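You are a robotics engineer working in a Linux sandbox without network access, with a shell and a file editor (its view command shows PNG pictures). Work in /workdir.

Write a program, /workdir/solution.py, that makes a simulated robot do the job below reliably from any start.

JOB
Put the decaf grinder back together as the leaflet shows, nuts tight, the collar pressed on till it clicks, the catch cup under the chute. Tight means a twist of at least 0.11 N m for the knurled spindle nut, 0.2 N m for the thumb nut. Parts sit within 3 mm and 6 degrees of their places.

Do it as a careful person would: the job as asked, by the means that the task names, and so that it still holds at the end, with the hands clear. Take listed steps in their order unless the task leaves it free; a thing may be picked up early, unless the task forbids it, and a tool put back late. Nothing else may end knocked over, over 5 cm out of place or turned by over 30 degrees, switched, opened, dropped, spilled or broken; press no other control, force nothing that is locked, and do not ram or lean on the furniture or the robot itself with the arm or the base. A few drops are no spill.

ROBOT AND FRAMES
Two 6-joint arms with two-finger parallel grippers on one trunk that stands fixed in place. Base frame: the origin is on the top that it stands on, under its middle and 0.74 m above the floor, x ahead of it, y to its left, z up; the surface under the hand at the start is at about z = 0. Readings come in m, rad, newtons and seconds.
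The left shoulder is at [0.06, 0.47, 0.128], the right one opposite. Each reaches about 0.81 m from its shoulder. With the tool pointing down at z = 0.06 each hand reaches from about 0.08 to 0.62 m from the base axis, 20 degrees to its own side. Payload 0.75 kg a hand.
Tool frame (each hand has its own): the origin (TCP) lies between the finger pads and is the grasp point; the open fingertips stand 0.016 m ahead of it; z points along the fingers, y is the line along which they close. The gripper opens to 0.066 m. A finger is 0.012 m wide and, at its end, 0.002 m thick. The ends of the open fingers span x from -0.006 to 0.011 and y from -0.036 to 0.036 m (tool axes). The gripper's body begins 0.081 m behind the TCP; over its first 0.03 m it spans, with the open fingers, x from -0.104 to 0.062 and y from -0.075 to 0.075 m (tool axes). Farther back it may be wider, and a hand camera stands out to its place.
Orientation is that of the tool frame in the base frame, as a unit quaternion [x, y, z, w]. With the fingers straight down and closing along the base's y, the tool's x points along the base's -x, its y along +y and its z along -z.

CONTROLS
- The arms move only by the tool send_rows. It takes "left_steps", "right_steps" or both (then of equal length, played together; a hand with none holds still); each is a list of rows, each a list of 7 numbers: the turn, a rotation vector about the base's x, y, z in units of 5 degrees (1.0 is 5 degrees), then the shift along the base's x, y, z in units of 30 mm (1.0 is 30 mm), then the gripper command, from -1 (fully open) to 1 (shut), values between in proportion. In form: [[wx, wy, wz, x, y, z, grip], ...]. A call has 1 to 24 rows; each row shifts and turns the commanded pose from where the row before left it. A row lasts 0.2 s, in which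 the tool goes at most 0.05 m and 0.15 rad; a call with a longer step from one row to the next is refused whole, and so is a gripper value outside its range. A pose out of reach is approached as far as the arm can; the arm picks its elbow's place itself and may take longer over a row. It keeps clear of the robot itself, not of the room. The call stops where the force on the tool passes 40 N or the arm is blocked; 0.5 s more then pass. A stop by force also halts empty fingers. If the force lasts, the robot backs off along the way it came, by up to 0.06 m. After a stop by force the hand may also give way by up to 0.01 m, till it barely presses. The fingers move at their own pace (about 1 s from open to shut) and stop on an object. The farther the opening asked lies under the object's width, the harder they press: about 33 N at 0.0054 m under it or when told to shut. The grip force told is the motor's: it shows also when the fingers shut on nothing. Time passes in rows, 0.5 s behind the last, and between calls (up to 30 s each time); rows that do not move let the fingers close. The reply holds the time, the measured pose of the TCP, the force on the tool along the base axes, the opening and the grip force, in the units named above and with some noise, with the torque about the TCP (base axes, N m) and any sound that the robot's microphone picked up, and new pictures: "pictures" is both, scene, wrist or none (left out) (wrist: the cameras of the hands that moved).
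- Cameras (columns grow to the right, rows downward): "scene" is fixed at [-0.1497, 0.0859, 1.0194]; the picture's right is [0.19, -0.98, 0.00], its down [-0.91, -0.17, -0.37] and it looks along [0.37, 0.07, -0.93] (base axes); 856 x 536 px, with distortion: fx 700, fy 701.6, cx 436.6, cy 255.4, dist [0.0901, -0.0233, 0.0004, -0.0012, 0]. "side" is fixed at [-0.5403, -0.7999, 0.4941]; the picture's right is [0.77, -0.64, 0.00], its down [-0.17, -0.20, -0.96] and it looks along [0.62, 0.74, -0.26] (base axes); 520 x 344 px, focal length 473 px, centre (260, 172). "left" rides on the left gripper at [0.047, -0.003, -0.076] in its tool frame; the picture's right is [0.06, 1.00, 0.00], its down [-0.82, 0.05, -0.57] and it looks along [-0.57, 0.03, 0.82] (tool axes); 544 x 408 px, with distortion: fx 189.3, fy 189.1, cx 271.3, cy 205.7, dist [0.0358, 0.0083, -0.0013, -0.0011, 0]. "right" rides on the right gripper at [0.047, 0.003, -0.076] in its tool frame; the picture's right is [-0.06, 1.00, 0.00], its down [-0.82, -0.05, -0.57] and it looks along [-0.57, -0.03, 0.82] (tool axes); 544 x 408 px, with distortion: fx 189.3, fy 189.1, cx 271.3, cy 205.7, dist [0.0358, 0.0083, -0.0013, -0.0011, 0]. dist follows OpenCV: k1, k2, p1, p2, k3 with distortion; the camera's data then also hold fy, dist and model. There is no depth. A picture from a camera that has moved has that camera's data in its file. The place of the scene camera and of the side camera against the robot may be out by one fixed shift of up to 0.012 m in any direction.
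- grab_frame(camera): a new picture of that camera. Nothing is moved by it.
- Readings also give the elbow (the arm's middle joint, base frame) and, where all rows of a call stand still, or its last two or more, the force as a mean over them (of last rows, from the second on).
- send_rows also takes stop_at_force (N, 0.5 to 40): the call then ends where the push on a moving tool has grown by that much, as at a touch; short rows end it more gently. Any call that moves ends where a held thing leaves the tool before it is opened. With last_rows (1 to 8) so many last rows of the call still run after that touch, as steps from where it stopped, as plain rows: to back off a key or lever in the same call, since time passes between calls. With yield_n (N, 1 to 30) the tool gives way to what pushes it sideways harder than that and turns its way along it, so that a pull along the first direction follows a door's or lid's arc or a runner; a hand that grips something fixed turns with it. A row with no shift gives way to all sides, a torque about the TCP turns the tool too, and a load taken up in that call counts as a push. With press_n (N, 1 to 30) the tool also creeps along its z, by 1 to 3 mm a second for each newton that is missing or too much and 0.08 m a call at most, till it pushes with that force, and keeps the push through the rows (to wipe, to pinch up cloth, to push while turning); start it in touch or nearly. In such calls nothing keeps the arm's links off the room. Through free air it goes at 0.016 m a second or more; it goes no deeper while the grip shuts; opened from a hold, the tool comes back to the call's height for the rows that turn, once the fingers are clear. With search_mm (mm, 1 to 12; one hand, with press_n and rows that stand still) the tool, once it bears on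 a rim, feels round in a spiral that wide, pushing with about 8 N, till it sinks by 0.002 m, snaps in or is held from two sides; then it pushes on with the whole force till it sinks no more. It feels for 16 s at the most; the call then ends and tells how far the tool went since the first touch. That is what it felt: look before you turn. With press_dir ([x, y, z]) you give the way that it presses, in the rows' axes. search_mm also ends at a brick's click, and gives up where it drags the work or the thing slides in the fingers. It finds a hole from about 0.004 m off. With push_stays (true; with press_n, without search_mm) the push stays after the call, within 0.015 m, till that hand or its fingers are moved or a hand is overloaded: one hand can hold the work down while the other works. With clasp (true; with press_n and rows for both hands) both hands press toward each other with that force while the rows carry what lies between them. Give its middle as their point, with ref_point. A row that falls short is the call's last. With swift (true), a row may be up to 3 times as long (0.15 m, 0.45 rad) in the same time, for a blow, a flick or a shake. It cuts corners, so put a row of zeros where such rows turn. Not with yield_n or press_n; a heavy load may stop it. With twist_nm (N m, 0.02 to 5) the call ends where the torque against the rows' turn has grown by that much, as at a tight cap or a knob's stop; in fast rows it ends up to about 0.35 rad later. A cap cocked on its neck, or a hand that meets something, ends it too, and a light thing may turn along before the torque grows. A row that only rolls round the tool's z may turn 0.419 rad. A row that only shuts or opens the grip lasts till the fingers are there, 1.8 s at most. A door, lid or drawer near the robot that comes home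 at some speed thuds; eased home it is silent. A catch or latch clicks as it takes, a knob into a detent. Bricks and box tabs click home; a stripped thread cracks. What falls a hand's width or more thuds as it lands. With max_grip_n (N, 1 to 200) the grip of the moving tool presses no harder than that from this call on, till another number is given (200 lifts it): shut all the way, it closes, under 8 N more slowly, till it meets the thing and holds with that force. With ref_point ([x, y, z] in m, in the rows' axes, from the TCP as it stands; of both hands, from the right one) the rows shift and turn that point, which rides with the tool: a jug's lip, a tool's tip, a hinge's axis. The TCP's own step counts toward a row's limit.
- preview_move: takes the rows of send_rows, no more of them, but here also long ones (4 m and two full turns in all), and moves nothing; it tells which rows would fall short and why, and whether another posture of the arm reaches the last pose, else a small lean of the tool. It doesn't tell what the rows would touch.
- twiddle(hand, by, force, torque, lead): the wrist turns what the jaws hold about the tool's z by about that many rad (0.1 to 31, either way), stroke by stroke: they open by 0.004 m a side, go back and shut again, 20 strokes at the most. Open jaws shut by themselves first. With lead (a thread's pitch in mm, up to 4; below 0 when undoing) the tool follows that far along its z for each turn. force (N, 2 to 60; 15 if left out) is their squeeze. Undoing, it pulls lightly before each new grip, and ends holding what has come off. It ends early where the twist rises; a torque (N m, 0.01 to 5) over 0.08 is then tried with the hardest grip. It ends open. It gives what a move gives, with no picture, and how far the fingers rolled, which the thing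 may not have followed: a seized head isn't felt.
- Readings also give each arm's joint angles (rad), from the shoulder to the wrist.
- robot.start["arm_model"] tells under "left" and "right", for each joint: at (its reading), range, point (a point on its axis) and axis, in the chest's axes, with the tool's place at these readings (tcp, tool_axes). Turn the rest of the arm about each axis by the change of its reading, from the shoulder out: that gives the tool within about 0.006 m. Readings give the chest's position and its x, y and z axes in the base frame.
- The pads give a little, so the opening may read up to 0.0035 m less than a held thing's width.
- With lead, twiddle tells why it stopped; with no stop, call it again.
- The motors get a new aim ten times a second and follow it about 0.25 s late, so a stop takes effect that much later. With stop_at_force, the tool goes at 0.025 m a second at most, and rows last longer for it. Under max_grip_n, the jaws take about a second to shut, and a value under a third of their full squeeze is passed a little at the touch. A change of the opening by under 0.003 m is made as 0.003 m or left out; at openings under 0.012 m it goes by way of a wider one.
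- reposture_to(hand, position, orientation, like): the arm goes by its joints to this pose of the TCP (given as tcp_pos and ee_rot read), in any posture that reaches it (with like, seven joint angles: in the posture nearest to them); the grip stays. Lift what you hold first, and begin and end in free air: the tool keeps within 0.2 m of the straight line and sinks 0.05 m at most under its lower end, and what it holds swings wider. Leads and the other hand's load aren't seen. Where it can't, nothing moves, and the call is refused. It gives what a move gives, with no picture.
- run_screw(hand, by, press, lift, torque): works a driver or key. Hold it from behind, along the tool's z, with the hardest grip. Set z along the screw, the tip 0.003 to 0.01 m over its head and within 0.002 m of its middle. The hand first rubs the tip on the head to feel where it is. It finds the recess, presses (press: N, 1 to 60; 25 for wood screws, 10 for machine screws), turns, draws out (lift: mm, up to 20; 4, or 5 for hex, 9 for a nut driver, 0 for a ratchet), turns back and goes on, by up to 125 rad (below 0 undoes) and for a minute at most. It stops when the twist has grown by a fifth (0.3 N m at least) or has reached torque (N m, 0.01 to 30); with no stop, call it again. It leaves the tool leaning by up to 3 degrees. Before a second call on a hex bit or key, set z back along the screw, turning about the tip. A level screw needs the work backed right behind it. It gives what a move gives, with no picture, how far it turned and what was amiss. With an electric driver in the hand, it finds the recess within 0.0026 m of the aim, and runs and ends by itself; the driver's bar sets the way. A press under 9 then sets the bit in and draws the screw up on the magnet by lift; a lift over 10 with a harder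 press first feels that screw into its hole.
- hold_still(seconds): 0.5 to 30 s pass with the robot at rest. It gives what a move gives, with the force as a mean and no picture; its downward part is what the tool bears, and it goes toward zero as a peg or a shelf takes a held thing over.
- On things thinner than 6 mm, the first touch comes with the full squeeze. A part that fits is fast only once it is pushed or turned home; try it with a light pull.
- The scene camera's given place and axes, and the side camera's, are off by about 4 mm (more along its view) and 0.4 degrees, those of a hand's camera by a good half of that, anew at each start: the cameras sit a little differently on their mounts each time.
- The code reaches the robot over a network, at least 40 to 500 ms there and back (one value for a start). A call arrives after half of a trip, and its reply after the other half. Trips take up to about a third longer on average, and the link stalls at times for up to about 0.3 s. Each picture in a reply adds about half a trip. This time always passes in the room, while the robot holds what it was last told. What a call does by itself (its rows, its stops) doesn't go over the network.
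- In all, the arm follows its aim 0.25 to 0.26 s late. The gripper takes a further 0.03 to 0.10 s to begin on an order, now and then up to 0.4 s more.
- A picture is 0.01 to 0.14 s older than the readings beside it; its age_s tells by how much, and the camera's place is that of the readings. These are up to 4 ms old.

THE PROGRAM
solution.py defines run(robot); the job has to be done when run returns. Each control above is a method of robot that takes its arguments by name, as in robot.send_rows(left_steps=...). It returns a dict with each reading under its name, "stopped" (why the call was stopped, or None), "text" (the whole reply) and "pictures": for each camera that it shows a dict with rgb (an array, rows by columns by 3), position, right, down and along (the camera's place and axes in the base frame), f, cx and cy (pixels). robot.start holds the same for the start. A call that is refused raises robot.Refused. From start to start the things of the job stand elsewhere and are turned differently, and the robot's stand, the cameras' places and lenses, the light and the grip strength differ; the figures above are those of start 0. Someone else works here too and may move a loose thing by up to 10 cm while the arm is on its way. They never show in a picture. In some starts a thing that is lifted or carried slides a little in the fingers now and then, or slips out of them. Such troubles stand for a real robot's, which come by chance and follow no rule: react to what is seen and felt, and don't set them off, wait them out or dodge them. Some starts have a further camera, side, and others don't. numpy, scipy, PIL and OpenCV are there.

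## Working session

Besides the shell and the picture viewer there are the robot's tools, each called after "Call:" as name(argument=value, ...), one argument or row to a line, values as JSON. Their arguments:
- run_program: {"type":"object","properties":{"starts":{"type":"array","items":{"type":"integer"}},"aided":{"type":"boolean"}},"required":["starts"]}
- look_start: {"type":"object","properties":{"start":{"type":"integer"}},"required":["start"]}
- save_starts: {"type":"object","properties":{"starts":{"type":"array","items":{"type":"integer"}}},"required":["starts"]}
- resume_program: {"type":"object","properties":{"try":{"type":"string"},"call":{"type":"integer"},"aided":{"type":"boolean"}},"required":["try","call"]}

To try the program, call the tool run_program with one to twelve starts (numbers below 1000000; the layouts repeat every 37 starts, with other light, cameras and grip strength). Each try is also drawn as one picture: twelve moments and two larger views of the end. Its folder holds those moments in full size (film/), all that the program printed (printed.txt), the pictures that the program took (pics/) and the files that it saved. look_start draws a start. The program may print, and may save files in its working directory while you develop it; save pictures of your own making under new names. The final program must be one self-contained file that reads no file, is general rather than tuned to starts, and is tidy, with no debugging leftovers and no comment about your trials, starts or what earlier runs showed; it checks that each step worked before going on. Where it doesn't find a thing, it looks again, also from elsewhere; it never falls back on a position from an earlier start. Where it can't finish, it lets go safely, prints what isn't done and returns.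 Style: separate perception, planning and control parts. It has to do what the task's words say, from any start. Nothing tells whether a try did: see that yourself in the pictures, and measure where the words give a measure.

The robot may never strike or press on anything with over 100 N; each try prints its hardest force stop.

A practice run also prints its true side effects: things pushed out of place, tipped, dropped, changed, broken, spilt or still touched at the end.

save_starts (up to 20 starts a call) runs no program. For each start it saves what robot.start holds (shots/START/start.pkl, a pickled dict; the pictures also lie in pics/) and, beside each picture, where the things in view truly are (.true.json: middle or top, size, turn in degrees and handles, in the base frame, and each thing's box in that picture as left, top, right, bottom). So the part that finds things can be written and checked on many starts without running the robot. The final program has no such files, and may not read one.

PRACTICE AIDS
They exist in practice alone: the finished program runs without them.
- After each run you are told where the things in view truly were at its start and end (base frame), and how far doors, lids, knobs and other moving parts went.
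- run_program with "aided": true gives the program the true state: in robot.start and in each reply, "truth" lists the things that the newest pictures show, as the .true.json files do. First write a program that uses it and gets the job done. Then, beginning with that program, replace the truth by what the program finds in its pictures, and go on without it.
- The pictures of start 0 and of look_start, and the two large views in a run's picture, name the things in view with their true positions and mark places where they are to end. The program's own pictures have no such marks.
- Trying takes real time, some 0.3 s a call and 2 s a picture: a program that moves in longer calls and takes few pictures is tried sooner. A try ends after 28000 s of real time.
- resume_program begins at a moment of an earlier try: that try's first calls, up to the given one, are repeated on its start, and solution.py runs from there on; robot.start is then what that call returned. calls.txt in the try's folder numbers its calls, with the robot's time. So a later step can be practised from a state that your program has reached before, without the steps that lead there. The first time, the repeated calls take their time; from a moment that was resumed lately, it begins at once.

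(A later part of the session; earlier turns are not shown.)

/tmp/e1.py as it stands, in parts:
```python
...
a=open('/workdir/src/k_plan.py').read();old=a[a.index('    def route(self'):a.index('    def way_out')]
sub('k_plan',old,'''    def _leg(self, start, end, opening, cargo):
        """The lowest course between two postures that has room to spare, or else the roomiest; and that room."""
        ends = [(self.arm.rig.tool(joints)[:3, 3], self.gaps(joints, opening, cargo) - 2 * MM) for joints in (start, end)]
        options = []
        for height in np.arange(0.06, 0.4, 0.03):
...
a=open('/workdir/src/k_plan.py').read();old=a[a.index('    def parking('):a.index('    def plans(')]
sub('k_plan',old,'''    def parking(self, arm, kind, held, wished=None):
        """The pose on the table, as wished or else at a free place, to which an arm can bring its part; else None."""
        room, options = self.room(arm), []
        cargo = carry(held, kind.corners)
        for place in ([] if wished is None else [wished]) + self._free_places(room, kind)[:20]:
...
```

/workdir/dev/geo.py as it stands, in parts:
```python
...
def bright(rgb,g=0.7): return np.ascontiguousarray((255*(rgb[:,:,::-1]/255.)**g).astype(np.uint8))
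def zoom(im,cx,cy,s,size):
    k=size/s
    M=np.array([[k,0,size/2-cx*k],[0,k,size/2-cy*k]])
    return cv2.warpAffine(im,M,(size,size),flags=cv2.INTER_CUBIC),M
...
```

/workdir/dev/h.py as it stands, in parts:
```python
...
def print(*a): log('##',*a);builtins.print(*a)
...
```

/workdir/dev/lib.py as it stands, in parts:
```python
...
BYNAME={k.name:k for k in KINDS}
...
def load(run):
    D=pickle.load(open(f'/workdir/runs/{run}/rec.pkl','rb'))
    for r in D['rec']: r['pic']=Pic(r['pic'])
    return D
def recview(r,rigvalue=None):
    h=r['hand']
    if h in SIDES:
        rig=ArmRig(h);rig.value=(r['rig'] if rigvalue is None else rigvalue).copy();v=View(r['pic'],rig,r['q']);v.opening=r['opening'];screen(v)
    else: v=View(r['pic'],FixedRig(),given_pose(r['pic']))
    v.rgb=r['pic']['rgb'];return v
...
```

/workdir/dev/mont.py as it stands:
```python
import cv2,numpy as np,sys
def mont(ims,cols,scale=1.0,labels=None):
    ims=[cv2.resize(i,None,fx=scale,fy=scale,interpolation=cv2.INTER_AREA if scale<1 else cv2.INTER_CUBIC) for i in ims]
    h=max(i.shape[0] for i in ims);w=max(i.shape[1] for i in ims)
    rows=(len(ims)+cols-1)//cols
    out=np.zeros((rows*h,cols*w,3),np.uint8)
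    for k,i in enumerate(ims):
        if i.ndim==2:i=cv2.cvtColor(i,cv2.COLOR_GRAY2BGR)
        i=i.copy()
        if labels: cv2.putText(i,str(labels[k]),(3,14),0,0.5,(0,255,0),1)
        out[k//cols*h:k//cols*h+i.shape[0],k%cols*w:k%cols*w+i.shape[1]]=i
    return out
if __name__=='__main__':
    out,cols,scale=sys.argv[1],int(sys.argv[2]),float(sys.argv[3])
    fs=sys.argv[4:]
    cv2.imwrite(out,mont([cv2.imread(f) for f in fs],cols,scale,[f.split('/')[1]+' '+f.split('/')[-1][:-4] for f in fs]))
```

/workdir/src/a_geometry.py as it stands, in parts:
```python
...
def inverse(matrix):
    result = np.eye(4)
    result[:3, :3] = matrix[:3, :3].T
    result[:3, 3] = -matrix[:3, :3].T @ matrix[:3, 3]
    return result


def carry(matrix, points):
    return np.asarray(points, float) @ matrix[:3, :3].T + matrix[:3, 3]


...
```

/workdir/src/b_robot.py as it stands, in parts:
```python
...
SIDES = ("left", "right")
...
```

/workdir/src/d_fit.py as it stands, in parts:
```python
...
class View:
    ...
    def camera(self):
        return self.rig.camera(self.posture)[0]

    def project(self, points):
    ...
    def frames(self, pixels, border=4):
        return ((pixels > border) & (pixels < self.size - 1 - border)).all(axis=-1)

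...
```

Call:
run_program(
  starts=[125,129,130,131,132,133,134,135,136,137,139,140],
  aided=true,
)

```text
start 125: the program ran to its end; ended at 1422 s after 850 calls; force stops 0; side effects: none; picture: runs/035_start125/film.png
truly, at the start (base frame, m): grinder motor middle [0.384, 0.152, 0.078], turned -91.0 degrees; brass bearing middle [0.131, 0.207, 0.004], turned 53.0 degrees; sweeper middle [0.41, 0.366, 0.005], turned -37.0 degrees; cone burr middle [0.205, 0.154, 0.01], turned -15.0 degrees; red bush middle [0.247, 0.434, 0.005], turned 15.0 degrees; burr housing middle [0.283, 0.322, 0.017], turned -176.0 degrees; ring burr middle [0.381, -0.18, 0.014], turned -74.0 degrees; bean hopper middle [0.427, -0.076, 0.038], turned 62.0 degrees; knobbed lid middle [0.099, 0.054, 0.014], turned 13.0 degrees; catch cup middle [0.08, -0.123, 0.029], turned -109.0 degrees; knurled spindle nut middle [0.412, 0.498, 0.006], turned 22.0 degrees; thumb nut middle [0.303, -0.004, 0.007], turned -160.0 degrees; thumb nut middle [0.174, 0.037, 0.007], turned -170.0 degrees; grind collar middle [0.285, -0.085, 0.015], turned -94.0 degrees; tap handle middle [0.335, -0.43, 0.07], turned 90.0 degrees; tap handle middle [0.395, -0.43, 0.07], turned 90.0 degrees
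truly, at the end (base frame, m): grinder motor middle [0.384, 0.153, 0.078], turned -90.0 degrees; sweeper middle [0.415, 0.153, 0.112], turned -46.0 degrees; cone burr middle [0.416, 0.153, 0.127], turned -1.0 degrees; burr housing middle [0.415, 0.153, 0.117], turned 90.0 degrees; ring burr middle [0.414, 0.154, 0.128], turned -14.0 degrees; bean hopper middle [0.415, 0.153, 0.183], turned -13.0 degrees; knobbed lid middle [0.414, 0.153, 0.227], turned -136.0 degrees; catch cup middle [0.33, 0.155, 0.041], turned 53.0 degrees; knurled spindle nut middle [0.415, 0.153, 0.153], turned 15.0 degrees; thumb nut middle [0.415, 0.087, 0.115], turned -2.0 degrees; thumb nut middle [0.416, 0.219, 0.115], turned -43.0 degrees; grind collar middle [0.415, 0.153, 0.141], turned -79.0 degrees; tap handle middle [0.275, -0.43, 0.07], turned 90.0 degrees; tap handle middle [0.335, -0.43, 0.07], turned 90.0 degrees; tap handle middle [0.395, -0.43, 0.07], turned 90.0 degrees; tap lever middle [0.275, -0.49, 0.037], turned -90.0 degrees
fitted 13
calls 850 real 1848s

start 129: the program ran to its end; ended at 1668 s after 1058 calls; force stops 0; side effects: none; picture: runs/035_start129/film.png
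truly, at the start (base frame, m): grinder motor middle [0.319, 0.118, 0.078], turned -93.0 degrees; brass bearing middle [0.27, 0.365, 0.004], turned -176.0 degrees; sweeper middle [0.154, 0.369, 0.005], turned 1.0 degrees; cone burr middle [0.16, 0.155, 0.01], turned -68.0 degrees; red bush middle [0.254, 0.282, 0.005], turned 130.0 degrees; burr housing middle [0.375, 0.433, 0.017], turned 87.0 degrees; ring burr middle [0.469, -0.024, 0.014], turned -156.0 degrees; bean hopper middle [0.265, -0.054, 0.038], turned -163.0 degrees; knobbed lid middle [0.507, -0.196, 0.014], turned -4.0 degrees; catch cup middle [0.277, -0.323, 0.029], turned -62.0 degrees; knurled spindle nut middle [0.17, 0.214, 0.006], turned 129.0 degrees; thumb nut middle [0.436, -0.095, 0.007], turned 33.0 degrees; thumb nut middle [0.039, -0.225, 0.007], turned -111.0 degrees; grind collar middle [0.111, -0.016, 0.015], turned -158.0 degrees; grinder leaflet middle [0.557, 0.268, 0.133], turned -93.0 degrees; tap handle middle [0.345, -0.48, 0.07], turned 90.0 degrees
truly, at the end (base frame, m): grinder motor middle [0.318, 0.119, 0.078], turned -93.0 degrees; brass bearing middle [0.35, 0.117, 0.104], turned 100.0 degrees; sweeper middle [0.349, 0.117, 0.112], turned -47.0 degrees; cone burr middle [0.35, 0.117, 0.127], turned -50.0 degrees; red bush middle [0.35, 0.117, 0.141], turned 97.0 degrees; burr housing middle [0.349, 0.118, 0.117], turned 88.0 degrees; ring burr middle [0.349, 0.117, 0.128], turned -126.0 degrees; bean hopper middle [0.35, 0.118, 0.183], turned -150.0 degrees; knobbed lid middle [0.35, 0.118, 0.227], turned -67.0 degrees; catch cup middle [0.262, 0.121, 0.041], turned 128.0 degrees; knurled spindle nut middle [0.349, 0.118, 0.153], turned 161.0 degrees; thumb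 nut middle [0.352, 0.183, 0.115], turned 118.0 degrees; thumb nut middle [0.346, 0.052, 0.115], turned -87.0 degrees; grind collar middle [0.349, 0.118, 0.141], turned 169.0 degrees; tap handle middle [0.225, -0.48, 0.07], turned 90.0 degrees; tap handle middle [0.285, -0.48, 0.07], turned 90.0 degrees
Trying again: the brass bearing is not where it was seen.
Trying again: a part has slipped out of the left hand.
Trying again: a part has slipped out of the left hand.
Trying again: the grind collar has slid in the fingers.
fitted 13
calls 1058 real 1993s

start 130: the program ran to its end; ended at 1241 s after 822 calls; force stops 0; side effects: none; picture: runs/035_start130/film.png
truly, at the start (base frame, m): grinder motor middle [0.337, 0.214, 0.078], turned -87.0 degrees; brass bearing middle [0.12, 0.328, 0.004], turned 169.0 degrees; sweeper middle [0.238, 0.529, 0.005], turned 27.0 degrees; cone burr middle [0.212, 0.06, 0.01], turned -14.0 degrees; red bush middle [0.236, 0.353, 0.005], turned 40.0 degrees; burr housing middle [0.408, 0.441, 0.017], turned 85.0 degrees; ring burr middle [0.315, 0.366, 0.014], turned -114.0 degrees; bean hopper middle [0.477, 0.048, 0.038], turned 13.0 degrees; knobbed lid middle [0.164, 0.16, 0.014], turned -17.0 degrees; catch cup middle [0.555, -0.013, 0.029], turned 178.0 degrees; knurled spindle nut middle [0.227, 0.394, 0.006], turned -92.0 degrees; thumb nut middle [0.176, -0.13, 0.007], turned 142.0 degrees; thumb nut middle [0.467, -0.099, 0.007], turned -65.0 degrees; grind collar middle [0.303, -0.085, 0.015], turned 153.0 degrees; grinder leaflet middle [0.565, 0.337, 0.133], turned -88.0 degrees; tap handle middle [0.285, -0.38, 0.07], turned 90.0 degrees
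truly, at the end (base frame, m): grinder motor middle [0.338, 0.214, 0.078], turned -87.0 degrees; brass bearing middle [0.369, 0.216, 0.104], turned -154.0 degrees; cone burr middle [0.369, 0.215, 0.127], turned 19.0 degrees; red bush middle [0.369, 0.216, 0.141], turned 72.0 degrees; burr housing middle [0.369, 0.216, 0.117], turned 93.0 degrees; ring burr middle [0.369, 0.215, 0.128], turned -67.0 degrees; bean hopper middle [0.369, 0.216, 0.183], turned -134.0 degrees; knobbed lid middle [0.368, 0.216, 0.227], turned 17.0 degrees; catch cup middle [0.283, 0.212, 0.041], turned -155.0 degrees; thumb nut middle [0.365, 0.282, 0.115], turned -149.0 degrees; thumb nut middle [0.372, 0.15, 0.115], turned 24.0 degrees; grind collar middle [0.369, 0.216, 0.141], turned 66.0 degrees; tap handle middle [0.225, -0.38, 0.07], turned 90.0 degrees; tap handle middle [0.285, -0.38, 0.07], turned 90.0 degrees; tap handle middle [0.345, -0.38, 0.07], turned 90.0 degrees; tap lever middle [0.225, -0.44, 0.037], turned -90.0 degrees
Trying again: the catch cup has slid in the fingers.
fitted 13
calls 822 real 1594s

start 131: the program ran to its end; ended at 934 s after 555 calls; force stops 0; side effects: none; picture: runs/035_start131/film.png
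truly, at the start (base frame, m): grinder motor middle [0.38, 0.182, 0.078], turned -94.0 degrees; brass bearing middle [0.351, 0.607, 0.004], turned -135.0 degrees; sweeper middle [0.23, 0.283, 0.005], turned -50.0 degrees; cone burr middle [0.543, 0.538, 0.01], turned -56.0 degrees; red bush middle [0.285, 0.509, 0.005], turned -3.0 degrees; burr housing middle [0.419, 0.39, 0.017], turned -91.0 degrees; ring burr middle [0.464, -0.061, 0.014], turned 60.0 degrees; bean hopper middle [0.299, -0.011, 0.038], turned -6.0 degrees; knobbed lid middle [0.213, 0.157, 0.014], turned 12.0 degrees; catch cup middle [0.297, -0.134, 0.029], turned -111.0 degrees; knurled spindle nut middle [0.479, 0.483, 0.006], turned -5.0 degrees; thumb nut middle [0.324, 0.368, 0.007], turned 58.0 degrees; thumb nut middle [0.151, -0.131, 0.007], turned 110.0 degrees; grind collar middle [0.39, -0.246, 0.015], turned -102.0 degrees; grinder leaflet middle [0.617, 0.271, 0.133], turned -88.0 degrees; tap handle middle [0.335, -0.43, 0.07], turned 90.0 degrees
truly, at the end (base frame, m): grinder motor middle [0.38, 0.182, 0.078], turned -94.0 degrees; brass bearing middle [0.411, 0.18, 0.104], turned -96.0 degrees; sweeper middle [0.411, 0.18, 0.112], turned -50.0 degrees; cone burr middle [0.411, 0.179, 0.127], turned 16.0 degrees; red bush middle [0.411, 0.18, 0.141], turned -66.0 degrees; burr housing middle [0.41, 0.18, 0.117], turned -95.0 degrees; ring burr middle [0.464, -0.061, 0.014], turned 60.0 degrees; bean hopper middle [0.299, -0.011, 0.038], turned -6.0 degrees; knobbed lid middle [0.213, 0.157, 0.014], turned 12.0 degrees; catch cup middle [0.297, -0.134, 0.029], turned -111.0 degrees; knurled spindle nut middle [0.41, 0.18, 0.153], turned -43.0 degrees; thumb nut middle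 [0.416, 0.246, 0.115], turned 120.0 degrees; thumb nut middle [0.151, -0.131, 0.007], turned 110.0 degrees; grind collar middle [0.39, -0.246, 0.015], turned -102.0 degrees; tap handle middle [0.275, -0.43, 0.07], turned 90.0 degrees; tap handle middle [0.335, -0.43, 0.07], turned 90.0 degrees
Trying again: the brass bearing is not where it was seen.
Trying again: a part has slipped out of the left hand.
Stopped: the thumb nut does not get tight
fitted 6
calls 555 real 1182s

start 132: the program ran to its end; ended at 1353 s after 866 calls; force stops 0; side effects: none; picture: runs/035_start132/film.png
truly, at the start (base frame, m): grinder motor middle [0.399, 0.188, 0.078], turned -85.0 degrees; brass bearing middle [0.464, 0.339, 0.004], turned 59.0 degrees; sweeper middle [0.232, 0.295, 0.005], turned 4.0 degrees; cone burr middle [0.211, 0.411, 0.01], turned -102.0 degrees; red bush middle [0.36, 0.543, 0.005], turned -116.0 degrees; burr housing middle [0.393, 0.404, 0.017], turned 87.0 degrees; ring burr middle [0.202, 0.035, 0.014], turned -116.0 degrees; bean hopper middle [0.47, -0.016, 0.038], turned -97.0 degrees; knobbed lid middle [0.206, -0.103, 0.014], turned 168.0 degrees; catch cup middle [0.239, 0.195, 0.029], turned -41.0 degrees; knurled spindle nut middle [0.332, 0.422, 0.006], turned 23.0 degrees; thumb nut middle [0.348, -0.12, 0.007], turned 113.0 degrees; thumb nut middle [0.282, -0.127, 0.007], turned -27.0 degrees; grind collar middle [0.315, 0.017, 0.015], turned -79.0 degrees; tap handle middle [0.275, -0.43, 0.07], turned 90.0 degrees; tap handle middle [0.335, -0.43, 0.07], turned 90.0 degrees
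truly, at the end (base frame, m): grinder motor middle [0.399, 0.189, 0.078], turned -85.0 degrees; sweeper middle [0.43, 0.191, 0.112], turned 50.0 degrees; cone burr middle [0.43, 0.191, 0.127], turned -156.0 degrees; burr housing middle [0.429, 0.192, 0.117], turned 95.0 degrees; ring burr middle [0.428, 0.192, 0.128], turned -82.0 degrees; bean hopper middle [0.43, 0.191, 0.183], turned -32.0 degrees; knobbed lid middle [0.43, 0.191, 0.227], turned -157.0 degrees; catch cup middle [0.345, 0.183, 0.041], turned -143.0 degrees; knurled spindle nut middle [0.429, 0.191, 0.153], turned 31.0 degrees; thumb nut middle [0.435, 0.126, 0.115], turned 175.0 degrees; thumb nut middle [0.424, 0.257, 0.115], turned 45.0 degrees; grind collar middle [0.429, 0.192, 0.141], turned -61.0 degrees; tap handle middle [0.275, -0.43, 0.07], turned 90.0 degrees; tap handle middle [0.335, -0.43, 0.07], turned 90.0 degrees; tap handle middle [0.395, -0.43, 0.07], turned 90.0 degrees; tap lever middle [0.275, -0.49, 0.037], turned -90.0 degrees
Trying again: the grind collar is not where it was seen.
fitted 13
calls 866 real 1690s

start 133: the program ran to its end; ended at 1516 s after 900 calls; force stops 0; side effects: none; picture: runs/035_start133/film.png
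truly, at the start (base frame, m): grinder motor middle [0.31, 0.128, 0.078], turned -5.0 degrees; brass bearing middle [0.284, 0.51, 0.004], turned -80.0 degrees; sweeper middle [0.321, 0.446, 0.005], turned -170.0 degrees; cone burr middle [0.34, 0.518, 0.01], turned -31.0 degrees; red bush middle [0.372, 0.45, 0.005], turned 140.0 degrees; burr housing middle [0.354, 0.328, 0.017], turned 82.0 degrees; ring burr middle [0.141, -0.083, 0.014], turned 53.0 degrees; bean hopper middle [0.522, -0.063, 0.038], turned -95.0 degrees; knobbed lid middle [0.385, -0.183, 0.014], turned 1.0 degrees; catch cup middle [0.152, 0.022, 0.029], turned 151.0 degrees; knurled spindle nut middle [0.132, 0.265, 0.006], turned 14.0 degrees; thumb nut middle [0.227, -0.165, 0.007], turned -133.0 degrees; thumb nut middle [0.427, -0.034, 0.007], turned -70.0 degrees; grind collar middle [0.337, -0.086, 0.015], turned -131.0 degrees; tap handle middle [0.275, -0.43, 0.07], turned 90.0 degrees; tap handle middle [0.335, -0.43, 0.07], turned 90.0 degrees
truly, at the end (base frame, m): grinder motor middle [0.31, 0.128, 0.078], turned -6.0 degrees; brass bearing middle [0.313, 0.159, 0.104], turned -147.0 degrees; sweeper middle [0.314, 0.159, 0.112], turned 129.0 degrees; cone burr middle [0.313, 0.159, 0.127], turned -97.0 degrees; burr housing middle [0.313, 0.159, 0.117], turned -5.0 degrees; ring burr middle [0.312, 0.159, 0.128], turned 129.0 degrees; bean hopper middle [0.313, 0.16, 0.183], turned -43.0 degrees; knobbed lid middle [0.312, 0.16, 0.227], turned 54.0 degrees; catch cup middle [0.305, 0.075, 0.041], turned 41.0 degrees; knurled spindle nut middle [0.313, 0.159, 0.153], turned 86.0 degrees; thumb nut middle [0.379, 0.152, 0.115], turned -53.0 degrees; thumb nut middle [0.247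, 0.166, 0.115], turned 12.0 degrees; grind collar middle [0.313, 0.159, 0.141], turned 89.0 degrees; tap handle middle [0.275, -0.43, 0.07], turned 90.0 degrees; tap handle middle [0.335, -0.43, 0.07], turned 90.0 degrees; tap handle middle [0.395, -0.43, 0.07], turned 90.0 degrees
Trying again: the ring burr has slid in the fingers.
fitted 13
calls 900 real 1987s

start 134: the program ran to its end; ended at 1474 s after 911 calls; force stops 0; side effects: none; picture: runs/035_start134/film.png
truly, at the start (base frame, m): grinder motor middle [0.398, 0.17, 0.078], turned -92.0 degrees; brass bearing middle [0.471, 0.377, 0.004], turned -89.0 degrees; sweeper middle [0.238, 0.447, 0.005], turned -97.0 degrees; cone burr middle [0.237, 0.304, 0.01], turned 81.0 degrees; red bush middle [0.19, 0.549, 0.005], turned 96.0 degrees; burr housing middle [0.369, 0.463, 0.017], turned -173.0 degrees; ring burr middle [0.261, 0.372, 0.014], turned 121.0 degrees; bean hopper middle [0.228, -0.007, 0.038], turned -147.0 degrees; knobbed lid middle [0.389, -0.028, 0.014], turned 176.0 degrees; catch cup middle [0.141, -0.023, 0.029], turned 3.0 degrees; knurled spindle nut middle [0.292, 0.299, 0.006], turned 135.0 degrees; thumb nut middle [0.235, 0.159, 0.007], turned 43.0 degrees; thumb nut middle [0.152, 0.227, 0.007], turned -133.0 degrees; grind collar middle [0.587, -0.01, 0.015], turned -152.0 degrees; tap handle middle [0.275, -0.38, 0.07], turned 90.0 degrees; tap handle middle [0.335, -0.38, 0.07], turned 90.0 degrees
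truly, at the end (base frame, m): grinder motor middle [0.397, 0.171, 0.078], turned -92.0 degrees; cone burr middle [0.428, 0.17, 0.127], turned 4.0 degrees; burr housing middle [0.428, 0.17, 0.117], turned 88.0 degrees; ring burr middle [0.428, 0.171, 0.128], turned 105.0 degrees; bean hopper middle [0.297, -0.105, 0.029], turned 70.0 degrees; knobbed lid middle [0.39, -0.027, 0.014], turned 177.0 degrees; catch cup middle [0.141, -0.023, 0.029], turned 3.0 degrees; knurled spindle nut middle [0.428, 0.17, 0.153], turned -154.0 degrees; thumb nut middle [0.426, 0.104, 0.115], turned 177.0 degrees; thumb nut middle [0.431, 0.236, 0.115], turned -4.0 degrees; grind collar middle [0.428, 0.17, 0.141], turned -40.0 degrees; tap handle middle [0.275, -0.38, 0.07], turned 90.0 degrees; tap handle middle [0.335, -0.38, 0.07], turned 90.0 degrees; tap lever middle [0.275, -0.44, 0.037], turned -90.0 degrees; tap handle middle [0.395, -0.38, 0.07], turned 90.0 degrees; tap lever middle [0.335, -0.44, 0.037], turned -90.0 degrees
Trying again: a part has slipped out of the left hand.
Trying again: a part has slipped out of the left hand.
Trying again: the bean hopper is not to be seen.
Trying again: the bean hopper is not to be seen.
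Trying again: the bean hopper is not to be seen.
Trying again: the bean hopper is not to be seen.
Trying again: the bean hopper is not to be seen.
Stopped: the bean hopper could not be fitted
fitted 10
calls 911 real 1721s

start 135: the program ran to its end; ended at 1355 s after 954 calls; force stops 0; side effects: none; picture: runs/035_start135/film.png
truly, at the start (base frame, m): grinder motor middle [0.387, 0.161, 0.078], turned -104.0 degrees; brass bearing middle [0.288, 0.38, 0.004], turned -99.0 degrees; sweeper middle [0.193, 0.389, 0.005], turned 16.0 degrees; cone burr middle [0.165, 0.244, 0.01], turned -106.0 degrees; red bush middle [0.393, 0.585, 0.005], turned -9.0 degrees; burr housing middle [0.417, 0.414, 0.017], turned -156.0 degrees; ring burr middle [0.222, -0.132, 0.014], turned -70.0 degrees; bean hopper middle [0.618, -0.05, 0.038], turned -39.0 degrees; knobbed lid middle [0.219, 0.039, 0.014], turned 41.0 degrees; catch cup middle [0.391, -0.227, 0.029], turned 7.0 degrees; knurled spindle nut middle [0.285, 0.564, 0.006], turned -118.0 degrees; thumb nut middle [0.231, 0.229, 0.007], turned 64.0 degrees; thumb nut middle [0.404, -0.004, 0.007], turned -86.0 degrees; grind collar middle [0.37, -0.115, 0.015], turned 130.0 degrees; grinder leaflet middle [0.629, 0.302, 0.133], turned -90.0 degrees; tap handle middle [0.335, -0.43, 0.07], turned 90.0 degrees
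truly, at the end (base frame, m): grinder motor middle [0.386, 0.161, 0.078], turned -104.0 degrees; brass bearing middle [0.415, 0.153, 0.104], turned -113.0 degrees; sweeper middle [0.416, 0.153, 0.112], turned 136.0 degrees; cone burr middle [0.416, 0.154, 0.127], turned -90.0 degrees; burr housing middle [0.416, 0.153, 0.117], turned -104.0 degrees; ring burr middle [0.417, 0.153, 0.128], turned -40.0 degrees; bean hopper middle [0.416, 0.154, 0.183], turned -113.0 degrees; knobbed lid middle [0.416, 0.155, 0.227], turned 72.0 degrees; catch cup middle [0.334, 0.175, 0.041], turned -156.0 degrees; knurled spindle nut middle [0.416, 0.154, 0.153], turned -139.0 degrees; thumb nut middle [0.432, 0.218, 0.115], turned 175.0 degrees; thumb nut middle [0.4, 0.09, 0.115], turned 89.0 degrees; grind collar middle [0.416, 0.153, 0.141], turned 50.0 degrees; tap handle middle [0.275, -0.43, 0.07], turned 90.0 degrees; tap handle middle [0.335, -0.43, 0.07], turned 90.0 degrees; tap handle middle [0.395, -0.43, 0.07], turned 90.0 degrees
fitted 13
calls 954 real 1722s

start 136: the program ran to its end; ended at 1296 s after 840 calls; force stops 0; side effects: none; picture: runs/035_start136/film.png
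truly, at the start (base frame, m): grinder motor middle [0.34, 0.217, 0.078], turned -91.0 degrees; brass bearing middle [0.23, 0.371, 0.004], turned 120.0 degrees; sweeper middle [0.191, 0.472, 0.005], turned 157.0 degrees; cone burr middle [0.249, 0.013, 0.01], turned 72.0 degrees; burr housing middle [0.368, 0.441, 0.017], turned -42.0 degrees; ring burr middle [0.224, -0.218, 0.014], turned 124.0 degrees; bean hopper middle [0.453, -0.02, 0.038], turned 83.0 degrees; knobbed lid middle [0.254, -0.071, 0.014], turned 174.0 degrees; catch cup middle [0.562, -0.05, 0.029], turned 38.0 degrees; knurled spindle nut middle [0.251, 0.423, 0.006], turned -152.0 degrees; thumb nut middle [0.132, 0.183, 0.007], turned 136.0 degrees; thumb nut middle [0.121, 0.02, 0.007], turned 74.0 degrees; grind collar middle [0.088, -0.081, 0.015], turned 155.0 degrees; grinder leaflet middle [0.573, 0.298, 0.133], turned -87.0 degrees; tap handle middle [0.345, -0.38, 0.07], turned 90.0 degrees; tap handle middle [0.285, -0.38, 0.07], turned 90.0 degrees
truly, at the end (base frame, m): grinder motor middle [0.339, 0.219, 0.078], turned -91.0 degrees; brass bearing middle [0.371, 0.219, 0.104], turned 71.0 degrees; cone burr middle [0.37, 0.219, 0.127], turned 86.0 degrees; red bush middle [0.37, 0.219, 0.141], turned 101.0 degrees; burr housing middle [0.37, 0.219, 0.117], turned -91.0 degrees; ring burr middle [0.224, -0.218, 0.014], turned 124.0 degrees; bean hopper middle [0.453, -0.02, 0.038], turned 83.0 degrees; knobbed lid middle [0.254, -0.071, 0.014], turned 174.0 degrees; catch cup middle [0.562, -0.05, 0.029], turned 38.0 degrees; knurled spindle nut middle [0.37, 0.219, 0.153], turned -162.0 degrees; thumb nut middle [0.371, 0.285, 0.115], turned -97.0 degrees; thumb nut middle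 [0.369, 0.153, 0.115], turned -55.0 degrees; grind collar middle [0.088, -0.081, 0.015], turned 155.0 degrees; tap handle middle [0.225, -0.38, 0.07], turned 90.0 degrees; tap handle middle [0.285, -0.38, 0.07], turned 90.0 degrees; tap handle middle [0.345, -0.38, 0.07], turned 90.0 degrees
Trying again: the red bush is not to be seen.
Trying again: the red bush is not to be seen.
Trying again: a part has slipped out of the right hand.
Stopped: the thumb nut does not get tight
fitted 7
calls 840 real 1691s

start 137: the program ran to its end; ended at 1541 s after 909 calls; force stops 0; side effects: none; picture: runs/035_start137/film.png
truly, at the start (base frame, m): grinder motor middle [0.309, 0.172, 0.078], turned -92.0 degrees; brass bearing middle [0.234, 0.426, 0.004], turned 157.0 degrees; sweeper middle [0.175, 0.358, 0.005], turned 82.0 degrees; cone burr middle [0.396, 0.382, 0.01], turned 14.0 degrees; red bush middle [0.331, 0.4, 0.005], turned 52.0 degrees; burr housing middle [0.236, 0.577, 0.017], turned -29.0 degrees; ring burr middle [0.439, 0.0, 0.014], turned 131.0 degrees; bean hopper middle [0.142, 0.119, 0.038], turned 175.0 degrees; knobbed lid middle [0.587, -0.05, 0.014], turned -120.0 degrees; catch cup middle [0.341, -0.071, 0.029], turned 143.0 degrees; knurled spindle nut middle [0.351, 0.45, 0.006], turned -52.0 degrees; thumb nut middle [0.253, 0.0, 0.007], turned -103.0 degrees; thumb nut middle [0.307, -0.157, 0.007], turned -168.0 degrees; grind collar middle [0.117, -0.05, 0.015], turned 171.0 degrees; grinder leaflet middle [0.572, 0.279, 0.133], turned -92.0 degrees; tap handle middle [0.285, -0.43, 0.07], turned 90.0 degrees
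truly, at the end (base frame, m): grinder motor middle [0.308, 0.173, 0.078], turned -93.0 degrees; brass bearing middle [0.339, 0.171, 0.104], turned 128.0 degrees; sweeper middle [0.339, 0.171, 0.112], turned -177.0 degrees; red bush middle [0.339, 0.171, 0.141], turned 26.0 degrees; burr housing middle [0.339, 0.171, 0.117], turned -92.0 degrees; ring burr middle [0.34, 0.171, 0.128], turned 114.0 degrees; bean hopper middle [0.338, 0.172, 0.183], turned -156.0 degrees; knobbed lid middle [0.338, 0.172, 0.227], turned -3.0 degrees; catch cup middle [0.254, 0.175, 0.041], turned -164.0 degrees; knurled spindle nut middle [0.339, 0.171, 0.153], turned -64.0 degrees; thumb nut middle [0.342, 0.237, 0.115], turned 4.0 degrees; thumb nut middle [0.336, 0.105, 0.115], turned -4.0 degrees; grind collar middle [0.339, 0.171, 0.141], turned 123.0 degrees; tap handle middle [0.225, -0.43, 0.07], turned 90.0 degrees; tap handle middle [0.285, -0.43, 0.07], turned 90.0 degrees; tap handle middle [0.345, -0.43, 0.07], turned 90.0 degrees
Trying again: the thumb nut is not where it was seen.
Trying again: the thumb nut is not where it was seen.
Trying again: the fingers did not get hold of the thumb nut.
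fitted 13
calls 909 real 1890s

start 139: the program ran to its end; ended at 332 s after 140 calls; force stops 0; side effects: none; picture: runs/035_start139/film.png
truly, at the start (base frame, m): grinder motor middle [0.366, 0.137, 0.078], turned -88.0 degrees; brass bearing middle [0.399, 0.33, 0.004], turned -130.0 degrees; sweeper middle [0.377, 0.431, 0.005], turned -177.0 degrees; cone burr middle [0.454, 0.421, 0.01], turned 122.0 degrees; red bush middle [0.237, 0.468, 0.005], turned 40.0 degrees; burr housing middle [0.172, 0.335, 0.017], turned 83.0 degrees; ring burr middle [0.162, 0.168, 0.014], turned -135.0 degrees; bean hopper middle [0.453, -0.015, 0.038], turned -4.0 degrees; knobbed lid middle [0.2, -0.179, 0.014], turned -92.0 degrees; catch cup middle [0.376, -0.148, 0.029], turned -65.0 degrees; knurled spindle nut middle [0.328, 0.434, 0.006], turned 160.0 degrees; thumb nut middle [0.603, -0.025, 0.007], turned 48.0 degrees; thumb nut middle [0.473, -0.163, 0.007], turned 104.0 degrees; grind collar middle [0.188, -0.049, 0.015], turned 13.0 degrees; grinder leaflet middle [0.605, 0.311, 0.133], turned -89.0 degrees
truly, at the end (base frame, m): grinder motor middle [0.366, 0.137, 0.078], turned -88.0 degrees; brass bearing middle [0.399, 0.33, 0.004], turned -130.0 degrees; sweeper middle [0.377, 0.431, 0.005], turned -177.0 degrees; cone burr middle [0.454, 0.421, 0.01], turned 122.0 degrees; red bush middle [0.237, 0.468, 0.005], turned 40.0 degrees; burr housing middle [0.172, 0.335, 0.017], turned 83.0 degrees; ring burr middle [0.162, 0.168, 0.014], turned -135.0 degrees; bean hopper middle [0.453, -0.015, 0.038], turned -4.0 degrees; knobbed lid middle [0.2, -0.179, 0.014], turned -92.0 degrees; catch cup middle [0.376, -0.148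, 0.029], turned -65.0 degrees; knurled spindle nut middle [0.328, 0.434, 0.006], turned 160.0 degrees; thumb nut middle [0.603, -0.025, 0.007], turned 48.0 degrees; thumb nut middle [0.473, -0.163, 0.007], turned 104.0 degrees; grind collar middle [0.188, -0.049, 0.015], turned 13.0 degrees; tap handle middle [0.275, -0.48, 0.07], turned 90.0 degrees; tap handle middle [0.335, -0.48, 0.07], turned 90.0 degrees
Trying again: the left camera does not find the motor.
Trying again: the left camera does not find the motor.
Trying again: the left camera does not find the motor.
Trying again: the left camera does not find the motor.
Trying again: the left camera does not find the motor.
Trying again: the left camera does not find the motor.
Trying again: the left camera does not find the motor.
Stopped: the brass bearing could not be fitted
fitted 0
calls 140 real 258s

start 140: the program ran to its end; ended at 1271 s after 847 calls; force stops 0; side effects: none; picture: runs/035_start140/film.png
truly, at the start (base frame, m): grinder motor middle [0.407, 0.235, 0.078], turned -92.0 degrees; brass bearing middle [0.338, 0.543, 0.004], turned 163.0 degrees; sweeper middle [0.28, 0.503, 0.005], turned 2.0 degrees; cone burr middle [0.237, 0.39, 0.01], turned -24.0 degrees; red bush middle [0.193, 0.298, 0.005], turned -142.0 degrees; burr housing middle [0.422, 0.507, 0.017], turned -71.0 degrees; ring burr middle [0.242, 0.028, 0.014], turned -90.0 degrees; bean hopper middle [0.514, 0.08, 0.038], turned -131.0 degrees; knobbed lid middle [0.5, -0.097, 0.014], turned 125.0 degrees; catch cup middle [0.35, -0.206, 0.029], turned 54.0 degrees; knurled spindle nut middle [0.306, 0.406, 0.006], turned -64.0 degrees; thumb nut middle [0.264, 0.103, 0.007], turned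 176.0 degrees; thumb nut middle [0.179, 0.174, 0.007], turned 55.0 degrees; grind collar middle [0.36, -0.006, 0.015], turned 133.0 degrees; tap handle middle [0.275, -0.38, 0.07], turned 90.0 degrees; tap handle middle [0.335, -0.38, 0.07], turned 90.0 degrees
truly, at the end (base frame, m): grinder motor middle [0.408, 0.236, 0.078], turned -92.0 degrees; sweeper middle [0.44, 0.235, 0.112], turned -33.0 degrees; cone burr middle [0.44, 0.235, 0.127], turned 4.0 degrees; red bush middle [0.44, 0.235, 0.141], turned -111.0 degrees; burr housing middle [0.439, 0.235, 0.117], turned -92.0 degrees; ring burr middle [0.439, 0.236, 0.128], turned -47.0 degrees; bean hopper middle [0.439, 0.236, 0.183], turned -118.0 degrees; knobbed lid middle [0.439, 0.236, 0.227], turned -147.0 degrees; catch cup middle [0.354, 0.238, 0.041], turned -114.0 degrees; knurled spindle nut middle [0.439, 0.235, 0.153], turned -40.0 degrees; thumb nut middle [0.437, 0.169, 0.115], turned -25.0 degrees; thumb nut middle [0.442, 0.301, 0.115], turned -169.0 degrees; grind collar middle [0.439, 0.235, 0.141], turned 160.0 degrees; tap handle middle [0.275, -0.38, 0.07], turned 90.0 degrees; tap handle middle [0.335, -0.38, 0.07], turned 90.0 degrees; tap lever middle [0.275, -0.44, 0.037], turned -90.0 degrees
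Trying again: the cone burr is not where it was seen.
Trying again: the ring burr has slid in the fingers.
fitted 13
calls 847 real 1708s
```

```bash
cd /workdir/runs; for s in 131 136; do grep -E "engage|wring|stroke|call .*(left|heard)" 035_start$s/log.txt | cut -c1-110 | tail -17 | sed 's/ twist / /; s/stroke/s/; s/ [0-9]*s$//' | tr -s ' ' | tr '\n' ';'; echo; echo; done; grep -E "SLIP|TIPPED" 035_start{134,129,131,136}/log.txt | cut -c1-150 | awk '!s[$1 $3 $4 $5]++'; grep -h "left the tool" 035_start{134,129,131,136}/log.txt | cut -c1-50
```

```text
 280 s 19.4 0.00 False; 290 s 24.8 0.02 False; 299 s 30.2 0.04 False; 308 s 35.6 0.05 False; 315 s 37.6 0.04 True; 318 wring [0. 0.16 0.15 0.4 ] 0.0194; call 372 {'stopped in row 6 (left hand)': 'the held thing left the tool; the commanded pose is now the meas; 480 engage True turned 4.3 arc [ 2.16 -3.24]; 488 s 9.7 0.01 False; 493 s 15.1 0.01 False; 502 s 20.5 0.02 False; 512 s 25.8 0.05 False; 521 s 31.2 0.00 False; 531 s 36.6 -0.01 False; 540 s 42.0 0.02 False; 546 s 47.4 0.04 False; 552 s 52.8 0.02 False;

 523 s 20.5 0.04 False; 529 s 25.9 -0.00 False; 535 s 31.3 0.07 False; 541 s 36.7 0.02 False; 552 s 38.2 0.11 True; 562 wring [0. 0.3 0.27 0.25 0.17 0.14 0.13 0.1 0.14 0.18 0.32] 0.0238; call 580 {'stopped in row 5 (right hand)': 'the held thing left the tool; the commanded pose is now the mea; 777 engage True turned 4.8 arc [ 1.89 -3.51]; 784 s 10.2 0.01 False; 789 s 15.6 0.05 False; 793 s 21.0 -0.00 False; 799 s 26.4 0.04 False; 805 s 31.8 0.05 False; 813 s 37.2 -0.01 False; 823 s 42.6 0.02 False; 829 s 48.0 0.04 False; 837 s 53.4 0.03 False;

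035_start134/log.txt:   SLIP [{'name': 'bean hopper', 'centre': [0.226, -0.005, 0.038], 'size': [0.058, 0.057, 0.075], 'yaw': -151.0, 'tilt': 0, 'foot
035_start134/log.txt:   TIPPED {'name': 'bean hopper', 'centre': [0.297, -0.105, 0.029], 'size': [0.058, 0.057, 0.075], 'yaw': 70.0, 'tilt': 90, 'foot
035_start129/log.txt:   SLIP [{'name': 'ring burr', 'centre': [0.205, 0.072, 0.02], 'size': [0.049, 0.048, 0.028], 'yaw': 180.0, 'tilt': 17, 'foot_top
035_start129/log.txt:   TIPPED {'name': 'ring burr', 'centre': [0.205, 0.072, 0.02], 'size': [0.049, 0.048, 0.028], 'yaw': 180.0, 'tilt': 17, 'foot_to
035_start131/log.txt:   SLIP [{'name': 'thumb nut', 'centre': [0.372, 0.412, 0.007], 'size': [0.026, 0.025, 0.014], 'yaw': -150.0, 'tilt': 180, 'foot_
035_start131/log.txt:   TIPPED {'name': 'thumb nut', 'centre': [0.372, 0.412, 0.007], 'size': [0.026, 0.025, 0.014], 'yaw': -150.0, 'tilt': 180, 'foot
035_start136/log.txt:   SLIP [{'name': 'thumb nut', 'centre': [0.371, 0.285, 0.115], 'size': [0.026, 0.025, 0.014], 'yaw': -97.0, 'tilt': 0, 'foot_top
   call 656 {'stopped in row 6 (left hand)': 'the 
   call 709 {'heard': 'thud', 'stopped in row 7 (l
   call 695 {'heard': 'thud', 'stopped in row 7 (l
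   call 748 {'stopped in row 6 (left hand)': 'the 
   call 372 {'stopped in row 6 (left hand)': 'the 
   call 580 {'stopped in row 5 (right hand)': 'the
```

```bash
cd /workdir/dev && export OMP_NUM_THREADS=1 OPENBLAS_NUM_THREADS=1 && cat > c9.py <<'E'
from lib import *
D=load('035_start139');print(D['spot'],len(D['rec']))
import os;print(sorted(os.listdir('../runs/035_start139/pics'))[:4])
for r in D['rec'][:3]: print(r['tag'],r['motor'])
E
python3 c9.py
```

```text
[0.38 0.12 1.63] 64
['000_left.json', '000_left.png', '000_right.json', '000_right.png']
find_motor brass bearing None
look_round brass bearing [0.38 0.13 1.63]
look_round brass bearing [0.38 0.13 1.63]
```

```bash
cd /workdir/dev && export OMP_NUM_THREADS=1 OPENBLAS_NUM_THREADS=1 && grep -A1 -E "SLIP" ../runs/035_start136/log.txt | grep -o "'centre[^}]*tilt': [0-9]*" | cut -c1-100; cat > d1.py <<'E'
from lib import *
ims=[];L=[]
for run in('035_start131','035_start136'):
    D=load(run);R=[r for r in D['rec'] if r['tag'].endswith('thumb nut')]
    S=[r for r in R if r['tag'].startswith('sight')];A=[r for r in R if r['tag'].startswith('look_at')];Lc=[r for r in R if r['tag'].startswith('locate')]
    for r in(S[1],S[-1],A[-1],Lc[-1]):
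        ims.append(zoom(bright(r['pic']['rgb'],.6),272,165,110,300)[0]);L.append(f"{r['call']} "+str([(t['tilt'],t['foot_top_z'][0]) for t in r['truth']['thumb nut']]))
cv2.imwrite('v/a.png',mont(ims,4,1,L))
E
python3 d1.py
```

```text
'centre': [0.371, 0.285, 0.115], 'size': [0.026, 0.025, 0.014], 'yaw': -97.0, 'tilt': 0
'centre': [0.121, 0.021, 0.033], 'size': [0.026, 0.025, 0.014], 'yaw': 74.0, 'tilt': 0
```

View /workdir/dev/v/a.png

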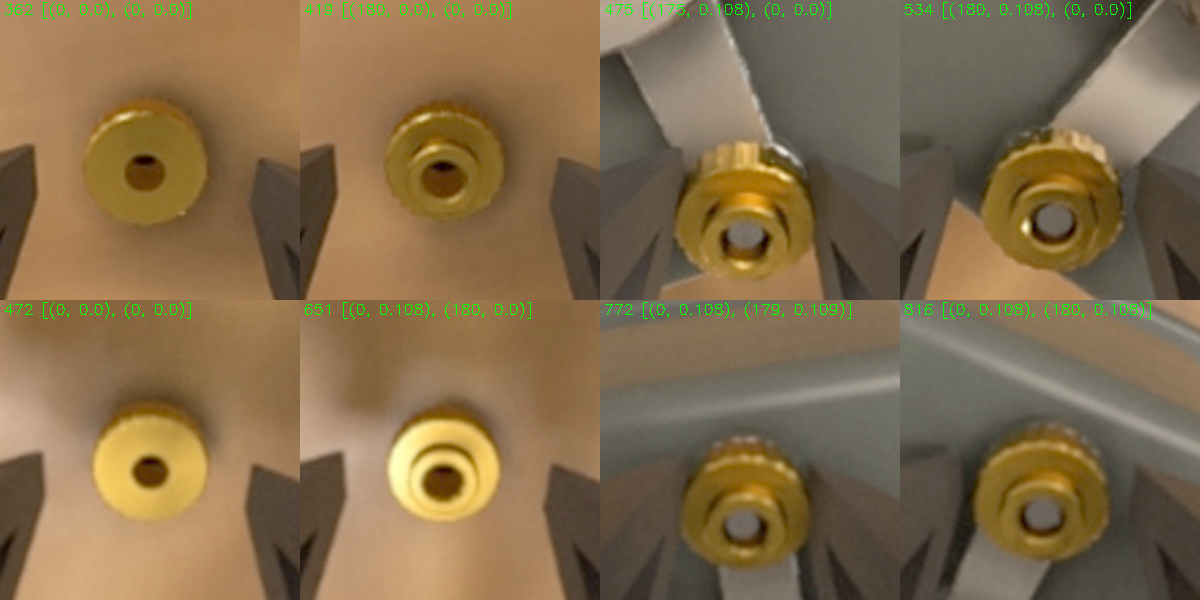

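```bash
cd /workdir/dev && export OMP_NUM_THREADS=1 OPENBLAS_NUM_THREADS=1 && cat > d2.py <<'E'
from lib import *
ims=[];L=[]
def best(run,name,a,b,k=0,flat=False,n=1,size=.06):
    out=[]
    for r in load(run)['rec']:
        if a<=r['call']<=b and r['hand'] in SIDES and name in r['truth']:
            v=recview(r);t=r['truth'][name][k];p=carry(inverse(v.camera),t['centre']);u=v.project(p)
            if p[2]>.03 and v.frames(u,30):
                d=np.array(t['centre'])-v.camera[:3,3];el=np.arctan2(-d[2],np.hypot(*d[:2]))
                out.append((np.linalg.norm(d)*(1+(4*el if flat else 0)),r['pic'],u,p[2]))
    for _,pic,u,z in sorted(out,key=lambda o:o[0])[:n]:
        ims.append(zoom(bright(pic['rgb'],.6),int(u[0]),int(u[1]),int(189*size/z*2),260)[0]);L.append(name)
best('035_start134','bean hopper',720,800,n=2);best('033_start53','catch cup',845,900);best('031_start10','sweeper',110,999,size=.04)
for name in('bean hopper','knobbed lid','grind collar','cone burr','ring burr','thumb nut','knurled spindle nut','catch cup'):
    best('035_start135',name,0,780 if name!='thumb nut' else 330,flat=True,size=.055 if BYNAME[name].radius>.02 else .03)
cv2.imwrite('v/a.png',mont(ims,6,1,L))
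E
python3 d2.py
```

```text
(no output)
```

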